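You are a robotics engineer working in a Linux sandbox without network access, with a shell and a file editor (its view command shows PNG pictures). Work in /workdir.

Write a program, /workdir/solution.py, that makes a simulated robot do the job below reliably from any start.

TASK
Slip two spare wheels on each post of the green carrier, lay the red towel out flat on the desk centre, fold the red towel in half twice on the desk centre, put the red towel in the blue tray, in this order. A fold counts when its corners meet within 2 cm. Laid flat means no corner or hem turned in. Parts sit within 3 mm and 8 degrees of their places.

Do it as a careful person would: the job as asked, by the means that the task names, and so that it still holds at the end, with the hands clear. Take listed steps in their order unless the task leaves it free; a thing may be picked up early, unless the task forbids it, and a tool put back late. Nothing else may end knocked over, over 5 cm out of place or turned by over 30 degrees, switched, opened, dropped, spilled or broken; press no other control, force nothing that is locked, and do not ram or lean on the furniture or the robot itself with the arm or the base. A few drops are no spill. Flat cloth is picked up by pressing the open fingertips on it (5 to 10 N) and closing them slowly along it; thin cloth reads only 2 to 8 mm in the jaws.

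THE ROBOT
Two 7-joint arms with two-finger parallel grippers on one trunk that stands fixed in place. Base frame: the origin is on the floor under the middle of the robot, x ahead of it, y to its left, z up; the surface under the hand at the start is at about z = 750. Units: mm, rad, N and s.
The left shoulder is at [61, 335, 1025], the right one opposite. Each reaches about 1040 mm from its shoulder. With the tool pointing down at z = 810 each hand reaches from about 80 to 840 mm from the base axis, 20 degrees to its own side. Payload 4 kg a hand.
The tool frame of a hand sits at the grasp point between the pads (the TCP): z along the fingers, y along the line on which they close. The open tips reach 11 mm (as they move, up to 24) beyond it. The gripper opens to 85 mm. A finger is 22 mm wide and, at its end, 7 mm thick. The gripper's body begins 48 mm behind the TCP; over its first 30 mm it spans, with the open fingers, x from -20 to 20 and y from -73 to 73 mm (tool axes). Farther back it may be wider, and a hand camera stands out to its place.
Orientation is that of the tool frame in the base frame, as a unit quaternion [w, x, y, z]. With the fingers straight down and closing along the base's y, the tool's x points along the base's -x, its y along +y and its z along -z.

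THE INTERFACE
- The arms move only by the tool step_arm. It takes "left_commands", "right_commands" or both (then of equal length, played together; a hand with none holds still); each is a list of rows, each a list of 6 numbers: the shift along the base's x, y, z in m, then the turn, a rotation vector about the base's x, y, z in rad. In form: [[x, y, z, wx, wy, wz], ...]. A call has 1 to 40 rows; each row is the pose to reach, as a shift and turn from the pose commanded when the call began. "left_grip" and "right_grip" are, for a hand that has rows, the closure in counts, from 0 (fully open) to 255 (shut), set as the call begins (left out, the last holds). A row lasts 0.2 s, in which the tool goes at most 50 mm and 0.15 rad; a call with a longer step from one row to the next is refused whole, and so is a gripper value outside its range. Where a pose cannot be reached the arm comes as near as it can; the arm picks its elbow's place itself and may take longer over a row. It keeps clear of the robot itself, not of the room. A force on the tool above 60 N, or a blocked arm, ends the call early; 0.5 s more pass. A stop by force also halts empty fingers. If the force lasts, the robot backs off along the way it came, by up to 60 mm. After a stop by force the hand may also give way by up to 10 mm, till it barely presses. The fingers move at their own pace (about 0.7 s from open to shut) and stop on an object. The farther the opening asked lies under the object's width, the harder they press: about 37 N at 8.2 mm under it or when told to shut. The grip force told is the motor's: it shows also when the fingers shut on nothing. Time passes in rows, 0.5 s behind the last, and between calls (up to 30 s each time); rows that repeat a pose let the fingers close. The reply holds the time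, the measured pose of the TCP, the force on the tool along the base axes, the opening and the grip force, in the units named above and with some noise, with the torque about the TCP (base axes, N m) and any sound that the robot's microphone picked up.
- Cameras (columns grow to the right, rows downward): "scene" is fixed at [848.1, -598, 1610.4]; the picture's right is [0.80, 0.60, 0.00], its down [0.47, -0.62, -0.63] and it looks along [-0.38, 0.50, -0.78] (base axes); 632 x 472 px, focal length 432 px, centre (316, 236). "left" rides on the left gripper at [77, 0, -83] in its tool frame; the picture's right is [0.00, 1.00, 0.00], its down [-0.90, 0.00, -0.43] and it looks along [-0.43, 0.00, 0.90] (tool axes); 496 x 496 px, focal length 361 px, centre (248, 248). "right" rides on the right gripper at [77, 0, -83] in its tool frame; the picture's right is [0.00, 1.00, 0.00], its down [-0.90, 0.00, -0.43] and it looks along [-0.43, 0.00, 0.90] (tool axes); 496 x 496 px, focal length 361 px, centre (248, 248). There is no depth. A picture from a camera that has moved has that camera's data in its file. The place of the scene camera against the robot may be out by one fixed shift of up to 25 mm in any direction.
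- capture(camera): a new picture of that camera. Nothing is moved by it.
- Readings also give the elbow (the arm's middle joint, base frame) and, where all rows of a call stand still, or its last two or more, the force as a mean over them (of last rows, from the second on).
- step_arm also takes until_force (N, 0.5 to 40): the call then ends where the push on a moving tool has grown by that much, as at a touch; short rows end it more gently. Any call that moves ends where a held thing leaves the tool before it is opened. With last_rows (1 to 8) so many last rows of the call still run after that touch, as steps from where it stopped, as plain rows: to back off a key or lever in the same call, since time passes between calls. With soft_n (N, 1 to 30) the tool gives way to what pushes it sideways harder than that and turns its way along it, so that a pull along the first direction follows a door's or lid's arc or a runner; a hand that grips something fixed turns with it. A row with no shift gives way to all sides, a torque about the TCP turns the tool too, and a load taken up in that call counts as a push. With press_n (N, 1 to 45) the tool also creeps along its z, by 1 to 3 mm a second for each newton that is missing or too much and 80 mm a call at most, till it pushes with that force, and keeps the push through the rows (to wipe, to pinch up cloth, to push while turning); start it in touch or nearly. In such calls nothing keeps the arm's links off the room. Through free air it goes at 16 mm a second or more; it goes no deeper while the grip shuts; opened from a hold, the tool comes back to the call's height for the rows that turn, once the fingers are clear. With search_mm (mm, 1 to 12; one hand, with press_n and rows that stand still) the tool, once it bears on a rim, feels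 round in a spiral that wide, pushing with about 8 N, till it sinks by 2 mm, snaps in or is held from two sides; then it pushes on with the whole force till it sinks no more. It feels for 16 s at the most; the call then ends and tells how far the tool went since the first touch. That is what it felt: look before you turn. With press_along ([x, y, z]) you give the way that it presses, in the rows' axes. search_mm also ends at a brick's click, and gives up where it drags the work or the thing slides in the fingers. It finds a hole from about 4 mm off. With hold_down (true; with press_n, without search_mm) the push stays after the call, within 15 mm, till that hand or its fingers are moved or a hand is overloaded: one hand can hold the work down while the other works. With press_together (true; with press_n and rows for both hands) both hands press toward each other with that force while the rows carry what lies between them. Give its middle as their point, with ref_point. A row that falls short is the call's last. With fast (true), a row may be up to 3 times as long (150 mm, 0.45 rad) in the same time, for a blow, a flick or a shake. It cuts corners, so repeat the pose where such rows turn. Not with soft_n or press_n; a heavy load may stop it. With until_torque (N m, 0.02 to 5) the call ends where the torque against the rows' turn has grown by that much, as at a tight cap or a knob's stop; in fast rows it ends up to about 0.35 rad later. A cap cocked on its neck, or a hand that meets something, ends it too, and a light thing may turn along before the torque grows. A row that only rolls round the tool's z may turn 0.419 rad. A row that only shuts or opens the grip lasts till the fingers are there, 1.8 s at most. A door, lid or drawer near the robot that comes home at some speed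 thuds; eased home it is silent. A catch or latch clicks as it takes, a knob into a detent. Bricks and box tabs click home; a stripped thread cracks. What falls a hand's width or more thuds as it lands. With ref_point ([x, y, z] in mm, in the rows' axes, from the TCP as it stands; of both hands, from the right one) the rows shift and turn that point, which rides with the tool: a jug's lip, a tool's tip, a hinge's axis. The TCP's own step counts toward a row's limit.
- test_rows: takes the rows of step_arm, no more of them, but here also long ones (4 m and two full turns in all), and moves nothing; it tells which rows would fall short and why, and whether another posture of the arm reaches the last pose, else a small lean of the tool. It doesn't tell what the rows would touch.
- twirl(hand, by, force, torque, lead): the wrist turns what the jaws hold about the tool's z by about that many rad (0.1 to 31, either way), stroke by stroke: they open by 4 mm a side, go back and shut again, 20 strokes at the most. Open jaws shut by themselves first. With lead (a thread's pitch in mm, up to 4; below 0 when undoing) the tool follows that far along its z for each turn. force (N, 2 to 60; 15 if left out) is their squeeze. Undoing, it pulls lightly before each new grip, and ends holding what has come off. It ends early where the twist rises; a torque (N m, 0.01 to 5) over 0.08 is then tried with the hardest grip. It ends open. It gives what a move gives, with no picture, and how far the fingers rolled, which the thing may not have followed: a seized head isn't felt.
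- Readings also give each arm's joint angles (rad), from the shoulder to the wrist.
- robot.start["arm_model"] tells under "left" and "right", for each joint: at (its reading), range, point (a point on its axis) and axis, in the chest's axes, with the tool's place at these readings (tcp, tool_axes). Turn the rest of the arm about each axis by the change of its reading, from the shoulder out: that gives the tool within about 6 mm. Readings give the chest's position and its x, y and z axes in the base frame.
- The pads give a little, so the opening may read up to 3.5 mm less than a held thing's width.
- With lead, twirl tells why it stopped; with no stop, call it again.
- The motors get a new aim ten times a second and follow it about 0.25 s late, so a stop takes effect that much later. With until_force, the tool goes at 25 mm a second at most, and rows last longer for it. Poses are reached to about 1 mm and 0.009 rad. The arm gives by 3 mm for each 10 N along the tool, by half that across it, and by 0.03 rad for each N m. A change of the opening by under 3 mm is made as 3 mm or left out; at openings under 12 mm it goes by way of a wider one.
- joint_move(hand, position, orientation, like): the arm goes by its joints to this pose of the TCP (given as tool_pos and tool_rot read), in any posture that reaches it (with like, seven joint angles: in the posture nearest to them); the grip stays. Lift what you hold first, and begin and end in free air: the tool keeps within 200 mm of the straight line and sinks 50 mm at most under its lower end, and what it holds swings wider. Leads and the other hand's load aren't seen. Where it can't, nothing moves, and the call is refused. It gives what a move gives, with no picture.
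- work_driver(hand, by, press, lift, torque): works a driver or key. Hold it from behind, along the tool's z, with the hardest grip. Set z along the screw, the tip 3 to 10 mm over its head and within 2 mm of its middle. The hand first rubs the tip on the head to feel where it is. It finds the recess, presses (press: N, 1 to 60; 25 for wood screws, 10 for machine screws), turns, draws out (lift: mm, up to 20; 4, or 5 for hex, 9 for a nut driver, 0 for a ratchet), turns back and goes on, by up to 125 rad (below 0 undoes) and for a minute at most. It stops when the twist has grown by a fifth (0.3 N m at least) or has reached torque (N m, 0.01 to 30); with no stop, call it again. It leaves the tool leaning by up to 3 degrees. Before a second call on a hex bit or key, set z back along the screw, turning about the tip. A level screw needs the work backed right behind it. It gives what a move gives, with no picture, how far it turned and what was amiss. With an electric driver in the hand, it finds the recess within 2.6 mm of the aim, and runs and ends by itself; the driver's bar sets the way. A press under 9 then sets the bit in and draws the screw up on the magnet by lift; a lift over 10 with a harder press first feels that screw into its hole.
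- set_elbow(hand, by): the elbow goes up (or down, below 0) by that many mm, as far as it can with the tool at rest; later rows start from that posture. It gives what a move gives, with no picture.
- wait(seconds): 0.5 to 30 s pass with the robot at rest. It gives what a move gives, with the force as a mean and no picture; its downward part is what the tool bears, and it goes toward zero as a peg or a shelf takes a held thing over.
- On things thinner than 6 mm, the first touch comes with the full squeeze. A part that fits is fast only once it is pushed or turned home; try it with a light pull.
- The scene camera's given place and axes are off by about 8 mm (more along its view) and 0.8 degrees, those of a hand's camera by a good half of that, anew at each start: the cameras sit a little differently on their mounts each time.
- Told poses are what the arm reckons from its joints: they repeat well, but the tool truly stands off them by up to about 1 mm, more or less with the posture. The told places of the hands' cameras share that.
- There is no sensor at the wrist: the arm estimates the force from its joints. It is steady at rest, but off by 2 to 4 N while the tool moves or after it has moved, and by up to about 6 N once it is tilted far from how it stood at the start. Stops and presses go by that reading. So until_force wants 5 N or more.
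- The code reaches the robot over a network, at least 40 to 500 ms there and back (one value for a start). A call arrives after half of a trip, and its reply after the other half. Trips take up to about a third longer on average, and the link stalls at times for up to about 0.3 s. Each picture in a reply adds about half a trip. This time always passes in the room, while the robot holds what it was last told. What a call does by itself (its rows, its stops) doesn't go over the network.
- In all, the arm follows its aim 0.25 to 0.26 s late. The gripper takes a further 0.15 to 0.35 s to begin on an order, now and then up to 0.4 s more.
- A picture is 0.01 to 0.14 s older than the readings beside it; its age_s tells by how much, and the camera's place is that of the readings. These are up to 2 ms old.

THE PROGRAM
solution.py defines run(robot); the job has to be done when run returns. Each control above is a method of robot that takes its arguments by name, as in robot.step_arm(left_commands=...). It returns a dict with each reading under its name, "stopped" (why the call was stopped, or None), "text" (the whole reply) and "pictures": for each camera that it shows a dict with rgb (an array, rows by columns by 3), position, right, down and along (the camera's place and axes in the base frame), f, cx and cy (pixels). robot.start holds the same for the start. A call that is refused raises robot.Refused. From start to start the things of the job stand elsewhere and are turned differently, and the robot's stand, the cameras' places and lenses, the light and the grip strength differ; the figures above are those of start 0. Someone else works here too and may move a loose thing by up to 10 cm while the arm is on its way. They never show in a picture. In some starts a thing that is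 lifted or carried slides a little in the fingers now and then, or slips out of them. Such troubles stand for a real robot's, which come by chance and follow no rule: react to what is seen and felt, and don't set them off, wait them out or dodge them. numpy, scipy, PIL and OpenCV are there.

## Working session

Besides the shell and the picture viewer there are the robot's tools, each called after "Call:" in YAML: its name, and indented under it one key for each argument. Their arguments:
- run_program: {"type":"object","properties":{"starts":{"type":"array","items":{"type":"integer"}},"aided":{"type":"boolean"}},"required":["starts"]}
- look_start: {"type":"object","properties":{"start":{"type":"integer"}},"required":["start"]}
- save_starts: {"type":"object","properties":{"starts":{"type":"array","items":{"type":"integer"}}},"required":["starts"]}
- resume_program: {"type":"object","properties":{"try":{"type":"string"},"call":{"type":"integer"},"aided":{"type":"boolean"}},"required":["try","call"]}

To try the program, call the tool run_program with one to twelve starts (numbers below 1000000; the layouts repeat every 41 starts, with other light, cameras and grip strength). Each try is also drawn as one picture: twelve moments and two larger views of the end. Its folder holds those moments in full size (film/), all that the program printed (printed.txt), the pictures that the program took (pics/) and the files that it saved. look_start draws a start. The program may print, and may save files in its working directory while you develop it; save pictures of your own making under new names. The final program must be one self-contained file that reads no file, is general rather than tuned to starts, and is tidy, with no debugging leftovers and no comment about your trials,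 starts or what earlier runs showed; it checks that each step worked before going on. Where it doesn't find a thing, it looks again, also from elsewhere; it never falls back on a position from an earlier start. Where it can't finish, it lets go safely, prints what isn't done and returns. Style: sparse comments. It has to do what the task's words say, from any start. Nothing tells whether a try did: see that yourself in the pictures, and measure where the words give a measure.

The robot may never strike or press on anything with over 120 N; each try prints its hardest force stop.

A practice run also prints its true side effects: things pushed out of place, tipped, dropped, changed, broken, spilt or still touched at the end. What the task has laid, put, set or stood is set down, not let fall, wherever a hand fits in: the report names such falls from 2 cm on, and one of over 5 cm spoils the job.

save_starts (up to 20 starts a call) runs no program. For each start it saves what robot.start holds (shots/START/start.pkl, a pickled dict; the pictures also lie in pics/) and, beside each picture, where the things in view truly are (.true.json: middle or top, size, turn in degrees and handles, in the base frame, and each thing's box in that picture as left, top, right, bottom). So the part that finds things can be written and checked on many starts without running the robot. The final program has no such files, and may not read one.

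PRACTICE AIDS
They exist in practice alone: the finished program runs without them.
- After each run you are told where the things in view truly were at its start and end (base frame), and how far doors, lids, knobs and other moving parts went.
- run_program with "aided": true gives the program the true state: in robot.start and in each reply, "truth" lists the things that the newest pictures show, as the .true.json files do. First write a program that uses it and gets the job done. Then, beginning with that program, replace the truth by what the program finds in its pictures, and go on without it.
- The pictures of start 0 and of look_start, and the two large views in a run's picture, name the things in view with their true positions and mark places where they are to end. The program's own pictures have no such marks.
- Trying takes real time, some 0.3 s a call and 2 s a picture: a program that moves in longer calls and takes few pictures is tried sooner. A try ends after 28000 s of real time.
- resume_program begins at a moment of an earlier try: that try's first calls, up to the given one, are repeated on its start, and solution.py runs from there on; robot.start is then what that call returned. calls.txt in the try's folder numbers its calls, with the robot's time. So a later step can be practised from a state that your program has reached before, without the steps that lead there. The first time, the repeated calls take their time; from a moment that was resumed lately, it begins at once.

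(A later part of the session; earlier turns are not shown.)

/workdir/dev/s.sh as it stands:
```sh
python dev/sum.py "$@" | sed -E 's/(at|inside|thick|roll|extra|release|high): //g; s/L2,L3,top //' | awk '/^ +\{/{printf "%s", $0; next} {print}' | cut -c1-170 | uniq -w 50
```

Call:
run_program:
  starts: [40,79,80,82,83,84,85,86,87,88,89,90]
  aided: true

```text
start 40: the program ran to its end; ended at 926 s after 469 calls; force stops 0; side effects: none; picture: runs/061_start40/film.png
truly, at the start (base frame, mm): green wheel carrier middle [637.0, -262.0, 789.0], turned -92.0 degrees; white-rimmed spare wheel middle [492.0, -174.0, 768.0], turned 180.0 degrees; white-rimmed spare wheel middle [481.0, -347.0, 766.0], turned 30.0 degrees; white-rimmed spare wheel middle [563.0, -218.0, 768.0], turned -92.0 degrees; white-rimmed spare wheel middle [487.0, -248.0, 768.0], turned -161.0 degrees; red towel middle [579.0, 31.0, 773.0], its own corners [[565.0, 78.0, 753.0], [499.0, -45.0, 753.0], [673.0, -3.0, 756.0], [512.0, 146.0, 755.0]], 24% lying open; desk centre top [615.0, 60.0, 750.0], turned -90.0 degrees; pit tray top [553.0, 393.0, 754.0], turned -82.0 degrees; small plywood board middle [562.0, -260.0, 753.0], turned -92.0 degrees; blue tray middle [553.0, 393.0, 765.0], turned -82.0 degrees
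truly, at the end (base frame, mm): green wheel carrier middle [637.0, -262.0, 789.0], turned -92.0 degrees; white-rimmed spare wheel middle [639.0, -222.0, 778.0], turned 170.0 degrees; white-rimmed spare wheel middle [636.0, -302.0, 802.0], turned 36.0 degrees; white-rimmed spare wheel middle [638.0, -222.0, 802.0], turned -93.0 degrees; white-rimmed spare wheel middle [636.0, -303.0, 778.0], turned -170.0 degrees; red towel middle [560.0, 389.0, 769.0], its own corners [[635.0, 412.0, 757.0], [642.0, 457.0, 771.0], [648.0, 461.0, 761.0], [638.0, 460.0, 757.0]], 25% lying open; desk centre top [615.0, 60.0, 750.0], turned -90.0 degrees; pit tray top [553.0, 392.0, 754.0], turned -82.0 degrees; blue tray middle [553.0, 392.0, 765.0], turned -82.0 degrees; small plywood board middle [562.0, -260.0, 753.0], turned -92.0 degrees; model shock absorber middle [717.0, -465.0, 757.0], turned -90.0 degrees; model shock absorber middle [717.0, -500.0, 757.0], turned -90.0 degrees; hub carrier middle [717.0, -411.0, 766.0], turned -120.0 degrees; hub carrier middle [718.0, -364.0, 766.0], turned -70.0 degrees
truly, parts that move: shock absorber rod slides from 0 (shut) to 11 (open) mm: -0 at the start, -0 to -0 on the way, -0 at the end; tester knob turns from 0 (shut) to 135 (open) degrees: 45 at the start, 45 to 45 on the way, 45 at the end; right suspension arm turns from 0 (shut) to 22 (open) degrees: -0 at the start, -0 to -0 on the way, -0 at the end; crown gear turns from 0 (shut) to 360 (open) degrees: -0 at the start, -0 to -0 on the way, -0 at the end; pinion shaft turns from 0 (shut) to 360 (open) degrees: -0 at the start, -0 to -0 on the way, -0 at the end; left suspension arm turns from 0 (shut) to 22 (open) degrees: -0 at the start, -0 to -0 on the way, -0 at the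 end; parts scale tare button slides from 0 (shut) to 2 (open) mm: -0 at the start, -0 to -0 on the way, -0 at the end

start 79: the program ran to its end; ended at 940 s after 498 calls; force stops 0; side effects: none; picture: runs/061_start79/film.png
truly, at the start (base frame, mm): green wheel carrier middle [716.0, -325.0, 789.0], turned -94.0 degrees; white-rimmed spare wheel middle [566.0, -273.0, 768.0], turned -94.0 degrees; white-rimmed spare wheel middle [561.0, -357.0, 768.0], turned -94.0 degrees; white-rimmed spare wheel middle [644.0, -278.0, 768.0], turned -94.0 degrees; white-rimmed spare wheel middle [637.0, -386.0, 768.0], turned 103.0 degrees; red towel middle [761.0, -7.0, 770.0], its own corners [[756.0, 18.0, 753.0], [658.0, -53.0, 757.0], [866.0, -93.0, 753.0], [750.0, 137.0, 760.0]], 28% lying open; desk centre top [715.0, 10.0, 750.0], turned -90.0 degrees; pit tray top [649.0, 374.0, 754.0], turned -90.0 degrees; small plywood board middle [641.0, -320.0, 753.0], turned -94.0 degrees
truly, at the end (base frame, mm): green wheel carrier middle [716.0, -325.0, 789.0], turned -94.0 degrees; white-rimmed spare wheel middle [714.0, -365.0, 778.0], turned -104.0 degrees; white-rimmed spare wheel middle [719.0, -286.0, 778.0], turned -86.0 degrees; white-rimmed spare wheel middle [714.0, -365.0, 802.0], turned -102.0 degrees; white-rimmed spare wheel middle [720.0, -285.0, 802.0], turned 113.0 degrees; red towel middle [656.0, 370.0, 766.0], its own corners [[751.0, 420.0, 774.0], [747.0, 432.0, 758.0], [749.0, 435.0, 765.0], [756.0, 434.0, 771.0]], 26% lying open; desk centre top [715.0, 10.0, 750.0], turned -90.0 degrees; pit tray top [649.0, 374.0, 754.0], turned -90.0 degrees; blue tray middle [649.0, 374.0, 765.0], turned -90.0 degrees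; small plywood board middle [642.0, -320.0, 753.0], turned -94.0 degrees
truly, parts that move: shock absorber rod slides from 0 (shut) to 11 (open) mm: -0 at the start, -0 to -0 on the way, -0 at the end; tester knob turns from 0 (shut) to 135 (open) degrees: 45 at the start, 45 to 45 on the way, 45 at the end; right suspension arm turns from 0 (shut) to 22 (open) degrees: -0 at the start, -0 to -0 on the way, -0 at the end; pinion shaft turns from 0 (shut) to 360 (open) degrees: -0 at the start, -0 to -0 on the way, -0 at the end; crown gear turns from 0 (shut) to 360 (open) degrees: -0 at the start, -0 to -0 on the way, -0 at the end; left suspension arm turns from 0 (shut) to 22 (open) degrees: -0 at the start, -0 to -0 on the way, -0 at the end; parts scale tare button slides from 0 (shut) to 2 (open) mm: -0 at the start, -0 to -0 on the way, -0 at the end

start 80: the program ran to its end; ended at 688 s after 389 calls; force stops 0; side effects: none; picture: runs/061_start80/film.png
truly, at the start (base frame, mm): green wheel carrier middle [676.0, -200.0, 789.0], turned -95.0 degrees; white-rimmed spare wheel middle [527.0, -146.0, 768.0], turned -95.0 degrees; white-rimmed spare wheel middle [520.0, -229.0, 768.0], turned -95.0 degrees; white-rimmed spare wheel middle [604.0, -152.0, 768.0], turned -95.0 degrees; white-rimmed spare wheel middle [593.0, -225.0, 768.0], turned 40.0 degrees; red towel middle [613.0, 147.0, 769.0], its own corners [[600.0, 175.0, 753.0], [517.0, 84.0, 753.0], [730.0, 73.0, 753.0], [602.0, 290.0, 753.0]], 31% lying open; desk centre top [665.0, 110.0, 750.0], turned -90.0 degrees; pit tray top [603.0, 477.0, 754.0], turned -85.0 degrees; small plywood board middle [601.0, -194.0, 753.0], turned -95.0 degrees; blue tray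 middle [603.0, 477.0, 765.0], turned -85.0 degrees; wheel nut middle [765.0, -360.0, 780.0], turned -120.0 degrees; hub carrier middle [768.0, -314.0, 766.0], turned -70.0 degrees; hub carrier middle [767.0, -362.0, 766.0], turned -120.0 degrees
truly, at the end (base frame, mm): green wheel carrier middle [676.0, -200.0, 789.0], turned -95.0 degrees; white-rimmed spare wheel middle [679.0, -161.0, 778.0], turned -101.0 degrees; white-rimmed spare wheel middle [679.0, -161.0, 802.0], turned -92.0 degrees; white-rimmed spare wheel middle [673.0, -240.0, 778.0], turned -104.0 degrees; white-rimmed spare wheel middle [672.0, -240.0, 802.0], turned -43.0 degrees; red towel middle [584.0, 209.0, 763.0], its own corners [[682.0, 268.0, 770.0], [673.0, 266.0, 753.0], [673.0, 274.0, 757.0], [685.0, 284.0, 758.0]], 28% lying open; desk centre top [665.0, 110.0, 750.0], turned -90.0 degrees; pit tray top [603.0, 477.0, 754.0], turned -85.0 degrees; blue tray middle [603.0, 477.0, 765.0], turned -85.0 degrees
truly, parts that move: shock absorber rod slides from 0 (shut) to 11 (open) mm: -0 at the start, -0 to -0 on the way, -0 at the end; right suspension arm turns from 0 (shut) to 22 (open) degrees: -0 at the start, -0 to -0 on the way, -0 at the end; pinion shaft turns from 0 (shut) to 360 (open) degrees: -0 at the start, -0 to -0 on the way, -0 at the end
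Not done: towel laid flat, folded twice and put in the tray (the second fold did not come out neatly)

start 82: the program ran to its end; ended at 597 s after 364 calls; force stops 0; side effects: none; picture: runs/061_start82/film.png
truly, at the start (base frame, mm): green wheel carrier middle [576.0, -447.0, 787.0], turned -88.0 degrees; white-rimmed spare wheel middle [488.0, -320.0, 768.0], turned 13.0 degrees; white-rimmed spare wheel middle [413.0, -393.0, 768.0], turned -94.0 degrees; white-rimmed spare wheel middle [582.0, -301.0, 768.0], turned 36.0 degrees; white-rimmed spare wheel middle [408.0, -278.0, 767.0], turned -23.0 degrees; red towel middle [536.0, -26.0, 774.0], its own corners [[529.0, 13.0, 753.0], [453.0, -100.0, 753.0], [625.0, -52.0, 755.0], [516.0, 123.0, 770.0]], 23% lying open; desk centre top [565.0, -40.0, 750.0], turned -90.0 degrees; pit tray top [493.0, 338.0, 754.0], turned -92.0 degrees; small plywood board middle [506.0, -365.0, 753.0], turned -90.0 degrees; wheel nut middle [665.0, -465.0, 780.0], turned -70.0 degrees; hub carrier middle [668.0, -464.0, 766.0], turned -70.0 degrees; hub carrier middle [667.0, -511.0, 766.0], turned -120.0 degrees; model shock absorber middle [667.0, -565.0, 757.0], turned -90.0 degrees; model shock absorber middle [667.0, -600.0, 757.0], turned -90.0 degrees; shock absorber rod middle [692.0, -565.0, 757.0], slid to -0.0 (shut 0.0, open 11.0); 2 mm black hex key middle [800.0, 75.0, 751.0], turned -102.0 degrees
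truly, at the end (base frame, mm): green wheel carrier middle [576.0, -448.0, 787.0], turned -87.0 degrees; white-rimmed spare wheel middle [574.0, -408.0, 778.0], turned 6.0 degrees; white-rimmed spare wheel middle [578.0, -489.0, 797.0], turned -103.0 degrees; white-rimmed spare wheel middle [578.0, -488.0, 773.0], turned 16.0 degrees; white-rimmed spare wheel middle [574.0, -409.0, 802.0], turned -41.0 degrees; red towel middle [496.0, 343.0, 767.0], its own corners [[596.0, 414.0, 766.0], [584.0, 410.0, 763.0], [581.0, 407.0, 757.0], [594.0, 397.0, 781.0]], 27% lying open; desk centre top [565.0, -40.0, 750.0], turned -90.0 degrees; pit tray top [493.0, 338.0, 754.0], turned -92.0 degrees; small plywood board middle [506.0, -365.0, 753.0], turned -90.0 degrees; blue tray middle [493.0, 338.0, 765.0], turned -92.0 degrees; hub carrier middle [668.0, -464.0, 766.0], turned -70.0 degrees; hub carrier middle [667.0, -511.0, 766.0], turned -120.0 degrees; parts scale tare button middle [679.0, 545.0, 769.0], slid to -0.0 (shut 0.0, open 2.0); model shock absorber middle [667.0, -565.0, 757.0], turned -90.0 degrees; model shock absorber middle [667.0, -600.0, 757.0], turned -90.0 degrees; 3 mm silver hex key middle [712.0, 359.0, 751.0], turned -10.0 degrees
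truly, parts that move: shock absorber rod slides from 0 (shut) to 11 (open) mm: -0 at the start, -0 to -0 on the way, -0 at the end; tester knob turns from 0 (shut) to 135 (open) degrees: 45 at the start, 45 to 45 on the way, 45 at the end; right suspension arm turns from 0 (shut) to 22 (open) degrees: -0 at the start, -0 to -0 on the way, -0 at the end; crown gear turns from 0 (shut) to 360 (open) degrees: -0 at the start, -0 to -0 on the way, -0 at the end; parts scale tare button slides from 0 (shut) to 2 (open) mm: -0 at the start, -0 to -0 on the way, -0 at the end

start 83: the program ran to its end; ended at 1462 s after 657 calls; force stops 0; side effects: none; picture: runs/061_start83/film.png
truly, at the start (base frame, mm): green wheel carrier middle [729.0, -234.0, 787.0], turned -57.0 degrees; white-rimmed spare wheel middle [540.0, -178.0, 767.0], turned 138.0 degrees; white-rimmed spare wheel middle [537.0, -307.0, 768.0], turned -90.0 degrees; white-rimmed spare wheel middle [618.0, -205.0, 768.0], turned 104.0 degrees; white-rimmed spare wheel middle [615.0, -307.0, 768.0], turned -90.0 degrees; red towel middle [711.0, 15.0, 768.0], its own corners [[705.0, 58.0, 753.0], [593.0, 3.0, 758.0], [792.0, -106.0, 753.0], [761.0, 151.0, 753.0]], 33% lying open; desk centre top [665.0, 60.0, 750.0], turned -90.0 degrees; pit tray top [605.0, 414.0, 754.0], turned -87.0 degrees; small plywood board middle [615.0, -265.0, 753.0], turned -90.0 degrees; wheel nut middle [765.0, -365.0, 780.0], turned -70.0 degrees; wheel nut middle [765.0, -410.0, 780.0], turned -120.0 degrees; hub carrier middle [768.0, -364.0, 766.0], turned -70.0 degrees; hub carrier middle [767.0, -412.0, 766.0], turned -120.0 degrees; blue tray middle [605.0, 414.0, 765.0], turned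 -87.0 degrees; model shock absorber middle [767.0, -465.0, 757.0], turned -90.0 degrees
truly, at the end (base frame, mm): green wheel carrier middle [730.0, -234.0, 787.0], turned -57.0 degrees; white-rimmed spare wheel middle [752.0, -267.0, 798.0], turned 124.0 degrees; white-rimmed spare wheel middle [709.0, -201.0, 801.0], turned -82.0 degrees; white-rimmed spare wheel middle [751.0, -267.0, 774.0], turned 96.0 degrees; white-rimmed spare wheel middle [707.0, -200.0, 777.0], turned -81.0 degrees; red towel middle [613.0, 413.0, 766.0], its own corners [[698.0, 483.0, 764.0], [709.0, 486.0, 769.0], [706.0, 470.0, 775.0], [695.0, 480.0, 758.0]], 27% lying open; desk centre top [665.0, 60.0, 750.0], turned -90.0 degrees; pit tray top [605.0, 414.0, 754.0], turned -87.0 degrees; blue tray middle [605.0, 414.0, 765.0], turned -87.0 degrees; small plywood board middle [615.0, -265.0, 753.0], turned -90.0 degrees
truly, parts that move: shock absorber rod slides from 0 (shut) to 11 (open) mm: -0 at the start, -0 to -0 on the way, -0 at the end; right suspension arm turns from 0 (shut) to 22 (open) degrees: -0 at the start, -0 to -0 on the way, -0 at the end; parts scale tare button slides from 0 (shut) to 2 (open) mm: -0 at the start, -0 to -0 on the way, -0 at the end; crown gear turns from 0 (shut) to 360 (open) degrees: -0 at the start, -0 to -0 on the way, -0 at the end

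start 84: the program ran to its end; ended at 748 s after 428 calls; force stops 0; side effects: none; picture: runs/061_start84/film.png
truly, at the start (base frame, mm): green wheel carrier middle [679.0, -324.0, 789.0], turned -80.0 degrees; white-rimmed spare wheel middle [535.0, -349.0, 768.0], turned 3.0 degrees; white-rimmed spare wheel middle [528.0, -427.0, 768.0], turned 77.0 degrees; white-rimmed spare wheel middle [598.0, -295.0, 768.0], turned -80.0 degrees; white-rimmed spare wheel middle [612.0, -378.0, 768.0], turned -80.0 degrees; red towel middle [638.0, 28.0, 769.0], its own corners [[626.0, 72.0, 753.0], [529.0, -14.0, 759.0], [742.0, -64.0, 753.0], [630.0, 166.0, 753.0]], 29% lying open; desk centre top [665.0, -40.0, 750.0], turned -90.0 degrees; pit tray top [595.0, 316.0, 754.0], turned -91.0 degrees; small plywood board middle [605.0, -337.0, 753.0], turned -80.0 degrees
truly, at the end (base frame, mm): green wheel carrier middle [679.0, -324.0, 789.0], turned -80.0 degrees; white-rimmed spare wheel middle [686.0, -363.0, 802.0], turned 2.0 degrees; white-rimmed spare wheel middle [673.0, -284.0, 802.0], turned 93.0 degrees; white-rimmed spare wheel middle [673.0, -284.0, 778.0], turned -80.0 degrees; white-rimmed spare wheel middle [686.0, -363.0, 778.0], turned -78.0 degrees; red towel middle [591.0, 67.0, 763.0], its own corners [[691.0, 138.0, 758.0], [680.0, 136.0, 757.0], [680.0, 125.0, 753.0], [687.0, 121.0, 778.0]], 29% lying open; desk centre top [665.0, -40.0, 750.0], turned -90.0 degrees; pit tray top [595.0, 316.0, 754.0], turned -91.0 degrees; small plywood board middle [605.0, -337.0, 753.0], turned -80.0 degrees; blue tray middle [595.0, 316.0, 765.0], turned -91.0 degrees
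truly, parts that move: shock absorber rod slides from 0 (shut) to 11 (open) mm: -0 at the start, -0 to -0 on the way, -0 at the end; right suspension arm turns from 0 (shut) to 22 (open) degrees: -0 at the start, -0 to -0 on the way, -0 at the end
Not done: towel laid flat, folded twice and put in the tray (the second fold did not come out neatly)

start 85: the program ran to its end; ended at 390 s after 253 calls; force stops 0; side effects: none; picture: runs/061_start85/film.png
truly, at the start (base frame, mm): green wheel carrier middle [633.0, -436.0, 789.0], turned -86.0 degrees; white-rimmed spare wheel middle [459.0, -388.0, 768.0], turned -167.0 degrees; white-rimmed spare wheel middle [483.0, -488.0, 768.0], turned -86.0 degrees; white-rimmed spare wheel middle [555.0, -399.0, 768.0], turned -86.0 degrees; white-rimmed spare wheel middle [561.0, -483.0, 768.0], turned -86.0 degrees; red towel middle [568.0, -65.0, 768.0], its own corners [[556.0, -33.0, 753.0], [453.0, -96.0, 756.0], [670.0, -159.0, 753.0], [598.0, 80.0, 753.0]], 32% lying open; desk centre top [615.0, -90.0, 750.0], turned -90.0 degrees; pit tray top [550.0, 272.0, 754.0], turned -88.0 degrees; small plywood board middle [558.0, -441.0, 753.0], turned -86.0 degrees; wheel nut middle [715.0, -515.0, 780.0], turned -70.0 degrees; wheel nut middle [715.0, -560.0, 780.0], turned -120.0 degrees; hub carrier middle [718.0, -514.0, 766.0], turned -70.0 degrees; hub carrier middle [717.0, -561.0, 766.0], turned -120.0 degrees; model shock absorber middle [717.0, -615.0, 757.0], turned -90.0 degrees; model shock absorber middle [717.0, -650.0, 757.0], turned -90.0 degrees; shock absorber rod middle [742.0, -615.0, 757.0], slid to -0.0 (shut 0.0, open 11.0)
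truly, at the end (base frame, mm): green wheel carrier middle [633.0, -436.0, 789.0], turned -86.0 degrees; white-rimmed spare wheel middle [631.0, -396.0, 778.0], turned -165.0 degrees; white-rimmed spare wheel middle [636.0, -476.0, 778.0], turned -80.0 degrees; white-rimmed spare wheel middle [630.0, -396.0, 802.0], turned -85.0 degrees; white-rimmed spare wheel middle [636.0, -476.0, 802.0], turned -83.0 degrees; red towel middle [558.0, 275.0, 767.0], its own corners [[642.0, 342.0, 757.0], [649.0, 339.0, 777.0], [651.0, 346.0, 769.0], [642.0, 344.0, 763.0]], 26% lying open; desk centre top [615.0, -90.0, 750.0], turned -90.0 degrees; pit tray top [550.0, 272.0, 754.0], turned -88.0 degrees; small plywood board middle [558.0, -441.0, 753.0], turned -86.0 degrees; instruction sheet middle [535.0, 650.0, 750.0], its own corners [[423.0, 713.0, 750.0], [438.0, 565.0, 750.0], [647.0, 587.0, 750.0], [632.0, 735.0, 750.0]], 100% lying open; blue tray middle [550.0, 272.0, 765.0], turned -88.0 degrees; parts scale tare button middle [729.0, 495.0, 769.0], slid to -0.0 (shut 0.0, open 2.0); hub carrier middle [718.0, -514.0, 766.0], turned -70.0 degrees; hub carrier middle [717.0, -561.0, 766.0], turned -120.0 degrees
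truly, parts that move: shock absorber rod slides from 0 (shut) to 11 (open) mm: -0 at the start, -0 to -0 on the way, -0 at the end; right suspension arm turns from 0 (shut) to 22 (open) degrees: -0 at the start, -0 to -0 on the way, -0 at the end; parts scale tare button slides from 0 (shut) to 2 (open) mm: -0 at the start, -0 to -0 on the way, -0 at the end

start 86: the program ran to its end; ended at 464 s after 262 calls; force stops 0; side effects: none; picture: runs/061_start86/film.png
truly, at the start (base frame, mm): green wheel carrier middle [635.0, -366.0, 789.0], turned -89.0 degrees; white-rimmed spare wheel middle [487.0, -287.0, 768.0], turned 3.0 degrees; white-rimmed spare wheel middle [460.0, -378.0, 768.0], turned -7.0 degrees; white-rimmed spare wheel middle [559.0, -326.0, 768.0], turned -89.0 degrees; white-rimmed spare wheel middle [561.0, -410.0, 768.0], turned -89.0 degrees; red towel middle [592.0, 6.0, 769.0], its own corners [[580.0, 37.0, 753.0], [491.0, -46.0, 756.0], [702.0, -68.0, 753.0], [602.0, 149.0, 753.0]], 29% lying open; desk centre top [615.0, -40.0, 750.0], turned -90.0 degrees; pit tray top [547.0, 344.0, 754.0], turned -90.0 degrees; small plywood board middle [560.0, -368.0, 753.0], turned -89.0 degrees; blue tray middle [547.0, 344.0, 765.0], turned -90.0 degrees
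truly, at the end (base frame, mm): green wheel carrier middle [635.0, -366.0, 789.0], turned -89.0 degrees; white-rimmed spare wheel middle [636.0, -406.0, 778.0], turned -11.0 degrees; white-rimmed spare wheel middle [634.0, -326.0, 802.0], turned 0.0 degrees; white-rimmed spare wheel middle [634.0, -326.0, 778.0], turned -89.0 degrees; white-rimmed spare wheel middle [636.0, -406.0, 802.0], turned -87.0 degrees; red towel middle [557.0, 345.0, 767.0], its own corners [[646.0, 406.0, 757.0], [651.0, 398.0, 776.0], [653.0, 411.0, 770.0], [644.0, 409.0, 765.0]], 26% lying open; desk centre top [615.0, -40.0, 750.0], turned -90.0 degrees; pit tray top [547.0, 344.0, 754.0], turned -90.0 degrees; small plywood board middle [560.0, -368.0, 753.0], turned -89.0 degrees; blue tray middle [547.0, 344.0, 765.0], turned -90.0 degrees; instruction sheet middle [535.0, 700.0, 750.0], its own corners [[423.0, 763.0, 750.0], [438.0, 615.0, 750.0], [647.0, 637.0, 750.0], [632.0, 785.0, 750.0]], 100% lying open; hub carrier middle [718.0, -464.0, 766.0], turned -70.0 degrees; hub carrier middle [717.0, -511.0, 766.0], turned -120.0 degrees; parts scale tare button middle [729.0, 545.0, 769.0], slid to -0.0 (shut 0.0, open 2.0); model shock absorber middle [717.0, -565.0, 757.0], turned -90.0 degrees
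truly, parts that move: shock absorber rod slides from 0 (shut) to 11 (open) mm: -0 at the start, -0 to -0 on the way, -0 at the end; parts scale tare button slides from 0 (shut) to 2 (open) mm: -0 at the start, -0 to -0 on the way, -0 at the end; right suspension arm turns from 0 (shut) to 22 (open) degrees: -0 at the start, -0 to -0 on the way, -0 at the end

start 87: the program ran to its end; ended at 456 s after 251 calls; force stops 0; side effects: none; picture: runs/061_start87/film.png
truly, at the start (base frame, mm): green wheel carrier middle [301.0, -746.0, 789.0], turned -135.0 degrees; white-rimmed spare wheel middle [182.0, -586.0, 766.0], turned -162.0 degrees; white-rimmed spare wheel middle [163.0, -667.0, 768.0], turned -135.0 degrees; white-rimmed spare wheel middle [305.0, -629.0, 767.0], turned 136.0 degrees; white-rimmed spare wheel middle [218.0, -723.0, 768.0], turned -135.0 degrees; red towel middle [459.0, -464.0, 769.0], its own corners [[468.0, -439.0, 753.0], [350.0, -452.0, 753.0], [481.0, -593.0, 753.0], [544.0, -352.0, 753.0]], 29% lying open; desk centre top [513.0, -498.0, 750.0], turned -135.0 degrees; pit tray top [708.0, -215.0, 754.0], turned -135.0 degrees; wheel nut middle [283.0, -870.0, 780.0], turned -115.0 degrees; wheel nut middle [251.0, -902.0, 780.0], turned -165.0 degrees; small plywood board middle [248.0, -693.0, 753.0], turned -135.0 degrees; hub carrier middle [286.0, -871.0, 766.0], turned -115.0 degrees; hub carrier middle [252.0, -904.0, 766.0], turned -165.0 degrees; model shock absorber middle [213.0, -942.0, 757.0], turned -135.0 degrees; tester switch middle [283.0, -976.0, 780.0], slid to 0.0 (shut 0.0, open 10.0); shock absorber rod middle [231.0, -960.0, 757.0], slid to -0.0 (shut 0.0, open 11.0)
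truly, at the end (base frame, mm): green wheel carrier middle [301.0, -746.0, 789.0], turned -135.0 degrees; white-rimmed spare wheel middle [329.0, -717.0, 802.0], turned -153.0 degrees; white-rimmed spare wheel middle [272.0, -774.0, 802.0], turned -126.0 degrees; white-rimmed spare wheel middle [272.0, -774.0, 778.0], turned 121.0 degrees; white-rimmed spare wheel middle [329.0, -717.0, 778.0], turned -122.0 degrees; red towel middle [518.0, -487.0, 753.0], its own corners [[748.0, -522.0, 758.0], [565.0, -720.0, 761.0], [287.0, -442.0, 754.0], [475.0, -257.0, 754.0]], 99% lying open; desk centre top [513.0, -498.0, 750.0], turned -135.0 degrees; pit tray top [708.0, -215.0, 754.0], turned -135.0 degrees; small plywood board middle [248.0, -693.0, 753.0], turned -135.0 degrees
truly, parts that move: tester switch slides from 0 (shut) to 10 (open) mm: 0 at the start, 0 to 0 on the way, 0 at the end; shock absorber rod slides from 0 (shut) to 11 (open) mm: -0 at the start, -0 to -0 on the way, -0 at the end
Not done: towel laid flat, folded twice and put in the tray (the first fold did not come out neatly)

start 88: the program ran to its end; ended at 609 s after 350 calls; force stops 0; side effects: none; picture: runs/061_start88/film.png
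truly, at the start (base frame, mm): green wheel carrier middle [607.0, -226.0, 789.0], turned -83.0 degrees; white-rimmed spare wheel middle [418.0, -258.0, 767.0], turned 167.0 degrees; white-rimmed spare wheel middle [467.0, -331.0, 766.0], turned 17.0 degrees; white-rimmed spare wheel middle [527.0, -193.0, 768.0], turned -83.0 degrees; white-rimmed spare wheel middle [537.0, -276.0, 768.0], turned -83.0 degrees; red towel middle [537.0, 72.0, 768.0], its own corners [[514.0, 100.0, 753.0], [448.0, -7.0, 757.0], [673.0, 18.0, 754.0], [510.0, 223.0, 753.0]], 33% lying open; desk centre top [565.0, 60.0, 750.0], turned -90.0 degrees; pit tray top [506.0, 391.0, 754.0], turned -91.0 degrees; small plywood board middle [532.0, -235.0, 753.0], turned -83.0 degrees; wheel nut middle [665.0, -365.0, 780.0], turned -70.0 degrees; wheel nut middle [665.0, -410.0, 780.0], turned -120.0 degrees; hub carrier middle [668.0, -364.0, 766.0], turned -70.0 degrees; hub carrier middle [667.0, -412.0, 766.0], turned -120.0 degrees; drive shaft middle [728.0, -290.0, 753.0], turned -94.0 degrees; model shock absorber middle [667.0, -465.0, 757.0], turned -90.0 degrees; shock absorber rod middle [692.0, -465.0, 757.0], slid to -0.0 (shut 0.0, open 11.0)
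truly, at the end (base frame, mm): green wheel carrier middle [607.0, -226.0, 789.0], turned -83.0 degrees; white-rimmed spare wheel middle [602.0, -187.0, 778.0], turned 171.0 degrees; white-rimmed spare wheel middle [612.0, -266.0, 778.0], turned 24.0 degrees; white-rimmed spare wheel middle [612.0, -266.0, 802.0], turned -80.0 degrees; white-rimmed spare wheel middle [602.0, -187.0, 802.0], turned -75.0 degrees; red towel middle [513.0, 388.0, 769.0], its own corners [[589.0, 406.0, 757.0], [603.0, 446.0, 770.0], [609.0, 450.0, 760.0], [592.0, 457.0, 757.0]], 25% lying open; desk centre top [565.0, 60.0, 750.0], turned -90.0 degrees; pit tray top [506.0, 391.0, 754.0], turned -91.0 degrees; blue tray middle [506.0, 391.0, 765.0], turned -91.0 degrees; wheel nut middle [665.0, -410.0, 780.0], turned -120.0 degrees; wheel nut middle [665.0, -365.0, 780.0], turned -70.0 degrees; model shock absorber middle [667.0, -465.0, 757.0], turned -90.0 degrees; model shock absorber middle [667.0, -500.0, 757.0], turned -90.0 degrees; hub carrier middle [667.0, -412.0, 766.0], turned -120.0 degrees; shock absorber rod middle [692.0, -465.0, 757.0], slid to -0.0 (shut 0.0, open 11.0); hub carrier middle [668.0, -364.0, 766.0], turned -70.0 degrees
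truly, parts that move: shock absorber rod slides from 0 (shut) to 11 (open) mm: -0 at the start, -0 to -0 on the way, -0 at the end; parts scale tare button slides from 0 (shut) to 2 (open) mm: -0 at the start, -0 to -0 on the way, -0 at the end; right suspension arm turns from 0 (shut) to 22 (open) degrees: -0 at the start, -0 to -0 on the way, -0 at the end; crown gear turns from 0 (shut) to 360 (open) degrees: -0 at the start, -0 to -0 on the way, -0 at the end

start 89: the program ran to its end; ended at 462 s after 287 calls; force stops 0; side effects: none; picture: runs/061_start89/film.png
truly, at the start (base frame, mm): green wheel carrier middle [690.0, -315.0, 789.0], turned -90.0 degrees; white-rimmed spare wheel middle [513.0, -225.0, 766.0], turned -133.0 degrees; white-rimmed spare wheel middle [537.0, -357.0, 768.0], turned -90.0 degrees; white-rimmed spare wheel middle [615.0, -273.0, 768.0], turned -90.0 degrees; white-rimmed spare wheel middle [615.0, -357.0, 768.0], turned -90.0 degrees; red towel middle [629.0, -11.0, 768.0], its own corners [[595.0, 52.0, 754.0], [535.0, -76.0, 753.0], [728.0, -97.0, 753.0], [627.0, 136.0, 753.0]], 31% lying open; desk centre top [665.0, 10.0, 750.0], turned -90.0 degrees; pit tray top [602.0, 343.0, 754.0], turned -92.0 degrees; small plywood board middle [615.0, -315.0, 753.0], turned -90.0 degrees; wheel nut middle [765.0, -415.0, 780.0], turned -70.0 degrees; blue tray middle [602.0, 343.0, 765.0], turned -92.0 degrees; wheel nut middle [765.0, -460.0, 780.0], turned -120.0 degrees; hub carrier middle [768.0, -414.0, 766.0], turned -70.0 degrees
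truly, at the end (base frame, mm): green wheel carrier middle [690.0, -315.0, 789.0], turned -90.0 degrees; white-rimmed spare wheel middle [691.0, -275.0, 802.0], turned -147.0 degrees; white-rimmed spare wheel middle [690.0, -355.0, 802.0], turned -89.0 degrees; white-rimmed spare wheel middle [690.0, -355.0, 778.0], turned -98.0 degrees; white-rimmed spare wheel middle [690.0, -275.0, 778.0], turned -83.0 degrees; red towel middle [613.0, 338.0, 767.0], its own corners [[696.0, 398.0, 757.0], [707.0, 392.0, 775.0], [714.0, 402.0, 771.0], [700.0, 400.0, 763.0]], 27% lying open; desk centre top [665.0, 10.0, 750.0], turned -90.0 degrees; pit tray top [602.0, 343.0, 754.0], turned -92.0 degrees; blue tray middle [602.0, 343.0, 765.0], turned -92.0 degrees; small plywood board middle [615.0, -315.0, 753.0], turned -90.0 degrees
truly, parts that move: right suspension arm turns from 0 (shut) to 22 (open) degrees: -0 at the start, -0 to -0 on the way, -0 at the end; parts scale tare button slides from 0 (shut) to 2 (open) mm: -0 at the start, -0 to -0 on the way, -0 at the end

start 90: the program ran to its end; ended at 904 s after 430 calls; force stops 0; side effects: none; picture: runs/061_start90/film.png
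truly, at the start (base frame, mm): green wheel carrier middle [640.0, -365.0, 789.0], turned -90.0 degrees; white-rimmed spare wheel middle [497.0, -289.0, 768.0], turned 81.0 degrees; white-rimmed spare wheel middle [447.0, -412.0, 767.0], turned 133.0 degrees; white-rimmed spare wheel middle [565.0, -323.0, 768.0], turned -90.0 degrees; white-rimmed spare wheel middle [560.0, -453.0, 767.0], turned -40.0 degrees; red towel middle [606.0, 32.0, 770.0], its own corners [[586.0, 59.0, 753.0], [513.0, -36.0, 757.0], [727.0, -29.0, 753.0], [572.0, 160.0, 790.0]], 29% lying open; desk centre top [615.0, -40.0, 750.0], turned -90.0 degrees; pit tray top [543.0, 249.0, 754.0], turned -89.0 degrees; small plywood board middle [565.0, -365.0, 753.0], turned -90.0 degrees; wheel nut middle [715.0, -465.0, 780.0], turned -70.0 degrees; wheel nut middle [715.0, -510.0, 780.0], turned -120.0 degrees; hub carrier middle [718.0, -464.0, 766.0], turned -70.0 degrees; hub carrier middle [717.0, -512.0, 766.0], turned -120.0 degrees; blue tray middle [543.0, 249.0, 765.0], turned -89.0 degrees; model shock absorber middle [716.0, -565.0, 757.0], turned -90.0 degrees; model shock absorber middle [716.0, -600.0, 757.0], turned -90.0 degrees
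truly, at the end (base frame, mm): green wheel carrier middle [626.0, -359.0, 789.0], turned -89.0 degrees; white-rimmed spare wheel middle [625.0, -319.0, 778.0], turned 76.0 degrees; white-rimmed spare wheel middle [627.0, -399.0, 802.0], turned 143.0 degrees; white-rimmed spare wheel middle [626.0, -320.0, 802.0], turned -90.0 degrees; white-rimmed spare wheel middle [627.0, -399.0, 778.0], turned -34.0 degrees; red towel middle [550.0, 250.0, 766.0], its own corners [[649.0, 319.0, 767.0], [633.0, 324.0, 764.0], [638.0, 318.0, 757.0], [641.0, 313.0, 777.0]], 26% lying open; desk centre top [615.0, -40.0, 750.0], turned -90.0 degrees; pit tray top [543.0, 249.0, 754.0], turned -89.0 degrees; small plywood board middle [564.0, -362.0, 753.0], turned -90.0 degrees; instruction sheet middle [535.0, 700.0, 750.0], its own corners [[423.0, 762.0, 750.0], [438.0, 615.0, 750.0], [647.0, 637.0, 750.0], [632.0, 784.0, 750.0]], 100% lying open; blue tray middle [543.0, 249.0, 765.0], turned -89.0 degrees; wheel nut middle [715.0, -465.0, 780.0], turned -70.0 degrees; hub carrier middle [718.0, -464.0, 766.0], turned -70.0 degrees; parts scale tare button middle [729.0, 545.0, 769.0], slid to -0.0 (shut 0.0, open 2.0)
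truly, parts that move: shock absorber rod slides from 0 (shut) to 11 (open) mm: -0 at the start, -0 to -0 on the way, -0 at the end; parts scale tare button slides from 0 (shut) to 2 (open) mm: -0 at the start, -0 to -0 on the way, -0 at the end; right suspension arm turns from 0 (shut) to 22 (open) degrees: -0 at the start, -0 to -0 on the way, -0 at the end; crown gear turns from 0 (shut) to 360 (open) degrees: -0 at the start, -0 to -0 on the way, -0 at the end
```

```bash
cd /workdir; bash dev/s.sh 061
```

```text
== 40  rounds 222l22ll2
   f1 target [-4,7] source [4,10] jaws 4 4 dims [187,187,280,281]  gap [10. 14.]
   seco MAX 20 jaws 6 8 [[-2,8],[5,10],[0,-9]] z [3,8,13,20] dims [198,195,133,149]  gap [19. 11.] rounds 2222
   f1 target [-2,6] source [4,12] jaws 4 5 dims [187,183,278,281]  gap [ 4. 11.]
   seco MAX 14 jaws 8 10 [[-2,6],[5,5],[-2,-7]] z [3,10,15,29] dims [198,198,136,142]  gap [10. 11.]
   stow MAX 51 jaws 20 [[8,47],[18,47],[12,44]] z [7,7,11,21] dims [183,193,133,115]  gap [8.]  in tray [110.  74.] 
== 79  rounds 22
   f1 target [1,10] source [10,14] jaws 5 4 dims [186,185,279,286]  gap [ 2. 20.] rounds 222222rlrr222
   f1 target [0,8] source [5,11] jaws 4 5 dims [187,186,278,283]  gap [ 4. 14.]
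   seco MAX 17 jaws 7 9 [[3,9],[10,9],[7,-7]] z [3,9,14,23] dims [198,196,133,146]  gap [15.  9.]
   stow MAX 15 jaws 18 [[2,3],[9,2],[4,-12]] z [8,15,21,24] dims [194,191,131,144]  gap [13.]  in tray [110.  80.] 
== 80  rounds 2
   f1 target [7,10] source [22,12] jaws 4 4 dims [201,194,279,275]  gap [ 4. 29.] rounds 22
   f1 target [0,9] source [4,12] jaws 4 4 dims [196,199,277,282]  gap [ 2. 13.]
  SHORT 430.1 ['right  the arm would meet the other arm; short by 20.0 mm and 0.0 rad)']
   seco MAX 19 jaws 6 9 [[-1,9],[12,12],[8,-7]] z [3,8,11,27] dims [208,205,128,146] rounds 2222
   f1 target [1,8] source [3,13] jaws 4 4 dims [187,184,277,280]  gap [ 4. 16.]
  SHORT 674.2 ['right  the arm would meet the other arm; short by 12.0 mm and 0.0 rad)']
   seco MAX 22 jaws 7 8 [[0,8],[11,18],[9,2]] z [3,7,8,20] dims [191,202,138,151]  gap [13. 18.] 
== 82  rounds 22
   f1 target [1,4] source [5,15] jaws 4 4 dims [185,186,279,281]  gap [ 4. 16.]
   seco MAX 15 jaws 6 8 [[1,5],[12,-4],[7,-9]] z [3,11,14,27] dims [199,201,135,139]  gap [19. 14.] rounds 222
   f1 target [-2,7] source [0,10] jaws 4 4 dims [196,198,282,283]  gap [ 3. 13.]
   seco MAX 17 jaws 8 8 [[-1,8],[8,14],[7,-3]] z [3,8,11,27] dims [206,184,126,148]  gap [16. 15.]
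   stow MAX 17 jaws 15 [[3,3],[15,6],[13,-11]] z [7,13,16,31] dims [204,196,133,146]  gap [17.]  in tray [107.  80.] 
== 83  rounds 22
   f1 target [-3,10] source [6,9] jaws 4 4 dims [182,185,277,276]  gap [ 4. 12.]
   seco MAX 25 jaws 10 8 [[-5,11],[13,2],[6,-11]] z [3,7,21,28] dims [200,197,136,139]  gap [16. 14.]
   stow MAX 47 jaws 17 [[0,47],[19,32],[10,25]] z [7,7,11,24] dims [187,192,134,135]  gap [25.] rounds l22222
   f1 target [2,8] source [1,9] jaws 4 4 dims [196,199,277,279]  gap [ 8. 10.]
   seco MAX 22 jaws 7 8 [[1,8],[12,16],[13,-6]] z [3,8,10,28] dims [208,203,121,150]  gap [20. 16.] rounds 2222l2222
   f1 target [2,7] source [5,8] jaws 4 4 dims [199,198,277,278]  gap [ 5. 12.]
   seco MAX 19 jaws 7 8 [[1,7],[14,10],[11,-9]] z [3,8,11,28] dims [208,202,123,144]  gap [16. 12.]
   stow MAX 16 jaws 18 [[3,3],[15,4],[10,-11]] z [8,14,19,25] dims [207,190,131,146]  gap [14.]  in tray [107.  76.] 
== 84  rounds 2
   f1 target [3,9] source [13,15] jaws 4 4 dims [198,195,278,285]  gap [ 3. 22.] rounds 2222
   f1 target [-1,13] source [5,11] jaws 4 4 dims [185,183,281,282]  gap [ 3. 14.]
   seco MAX 21 jaws 6 8 [[-2,13],[12,17],[8,2]] z [3,8,11,23] dims [196,199,137,150]  gap [13. 15.]
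   stow False jaws 14 rounds 222
   f1 target [0,11] source [4,10] jaws 5 4 dims [197,199,281,284]  gap [ 4. 16.]
   seco MAX 17 jaws 6 8 [[0,11],[11,13],[7,-4]] z [3,7,8,28] dims [206,202,123,147] 
== 85  rounds 22
   f1 target [-1,8] source [0,10] jaws 4 4 dims [185,184,279,281]  gap [ 2. 10.]
   seco MAX 16 jaws 7 10 [[0,8],[10,8],[8,-6]] z [3,9,13,28] dims [196,197,136,143]  gap [12. 12.]
   stow MAX 10 jaws 16 [[0,2],[9,3],[7,-3]] z [7,13,19,27] dims [185,191,131,127]  gap [7.]  in tray [105.  78.] 
== 86  rounds 22
   f1 target [-2,9] source [3,10] jaws 4 4 dims [186,186,280,277]  gap [ 3. 14.]
   seco MAX 17 jaws 7 9 [[0,9],[9,9],[6,-7]] z [3,9,13,28] dims [196,198,136,144]  gap [13. 12.]
   stow MAX 13 jaws 19 [[-2,3],[7,5],[5,-8]] z [7,15,20,26] dims [191,203,138,138]  gap [12.]  in tray [109.  76.] 
== 87  rounds 22
   first_fold False jaws 3 3 rounds 
   first_fold False jaws 4 3 rounds 
   first_fold False jaws 3 4 
== 88  rounds 22
   f1 target [-4,6] source [4,16] jaws 6 4 dims [186,183,281,283]  gap [ 8. 17.]
   second_fold False jaws 5 9 rounds 22
   f1 target [-5,6] source [4,11] jaws 5 4 dims [186,184,279,277]  gap [ 8. 14.]
   seco MAX 19 jaws 13 9 [[-6,9],[8,0],[1,-9]] z [3,11,22,29] dims [200,200,137,141]  gap [16. 10.]
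   stow MAX 51 jaws 20 [[5,51],[22,43],[16,39]] z [7,7,10,20] dims [184,192,135,118]  gap [9.]  in tray [105.  83.] 
== 89  rounds 222
   f1 target [1,6] source [6,12] jaws 4 4 dims [187,185,279,280]  gap [ 5. 14.]
   seco MAX 18 jaws 7 9 [[2,7],[13,12],[6,-1]] z [3,9,13,27] dims [198,202,135,147]  gap [13. 17.]
   stow MAX 18 jaws 17 [[4,2],[18,4],[11,-6]] z [7,13,21,25] dims [194,198,134,140]  gap [12.]  in tray [113.  80.] 
== 90  rounds 222
   f1 target [1,-1] source [-4,17] jaws 4 4 dims [197,198,281,276]  gap [ 2. 18.]
   seco MAX 18 jaws 7 9 [[1,0],[11,5],[16,-10]] z [3,8,12,27] dims [212,199,131,143] rounds 222222
   f1 target [-3,8] source [-2,12] jaws 4 4 dims [194,198,283,282]  gap [ 4. 12.]
   seco MAX 17 jaws 7 12 [[-4,9],[9,2],[5,-5]] z [3,8,10,26] dims [206,194,133,140]  gap [ 6. 12.]
   stow MAX 17 jaws 20 [[-4,7],[11,-1],[3,-5]] z [7,14,17,27] dims [208,192,132,140]  gap [10.]  in tray [110.  78.] 
```

```bash
cd /workdir; ls; ls src dev; wc -l src/*.py; cat b.sh; cat dev/s.sh
```

```text
b.sh
dev
pics
runs
shots
solution.py
src
start0
v
v.sh
dev:
base0.py
base1.py
crop.py
data.py
e1.py
e10.py
e11.py
e12.py
e2.py
e3.py
e4.py
e5.py
e6.py
e7.py
e8.py
e9.py
f2.py
g1.py
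g2.py
g3.py
h1.py
heaps.py
load.py
m.py
mk.py
mount1.npy
mount11.npy
mount13.npy
mount14.npy
mount23.npy
mount5.npy
opt.py
p2.py
pin.py
pk.py
plans.py
r_cycle.py
r_full.py
r_pinch.py
r_stow.py
r_towel.py
r_wheels.py
raw.py
s.sh
s1.py
sheet.py
st.py
st2.py
sum.py
t_cal.py
t_car.py
t_chk.py
t_choose.py
t_cu.py
t_cu2.py
t_edge.py
t_gap.py
t_lane.py
t_lay.py
t_lc.py
t_left.py
t_seen.py
t_st.py
t_top.py
t_tw.py
t_wh.py
tab.py
x1.py
x2.py
x3.py
x4.py
x5.py
x6.py

src:
00_head.py
05_log.py
10_view.py
20_parts.py
30_cloth.py
40_rig.py
50_wheels.py
60_towel.py
90_run.py
   65 src/00_head.py
   27 src/05_log.py
  126 src/10_view.py
  226 src/20_parts.py
  202 src/30_cloth.py
  208 src/40_rig.py
  211 src/50_wheels.py
  484 src/60_towel.py
   26 src/90_run.py
 1575 total
#!/bin/bash
cat src/[0-8]*.py dev/$1.py > solution.py; python -m pyflakes solution.py 2>/dev/null; python -c "import ast;ast.parse(open('solution.py').read())"
python dev/sum.py "$@" | sed -E 's/(at|inside|thick|roll|extra|release|high): //g; s/L2,L3,top //' | awk '/^ +\{/{printf "%s", $0; next} {print}' | cut -c1-170 | uniq -w 50
```

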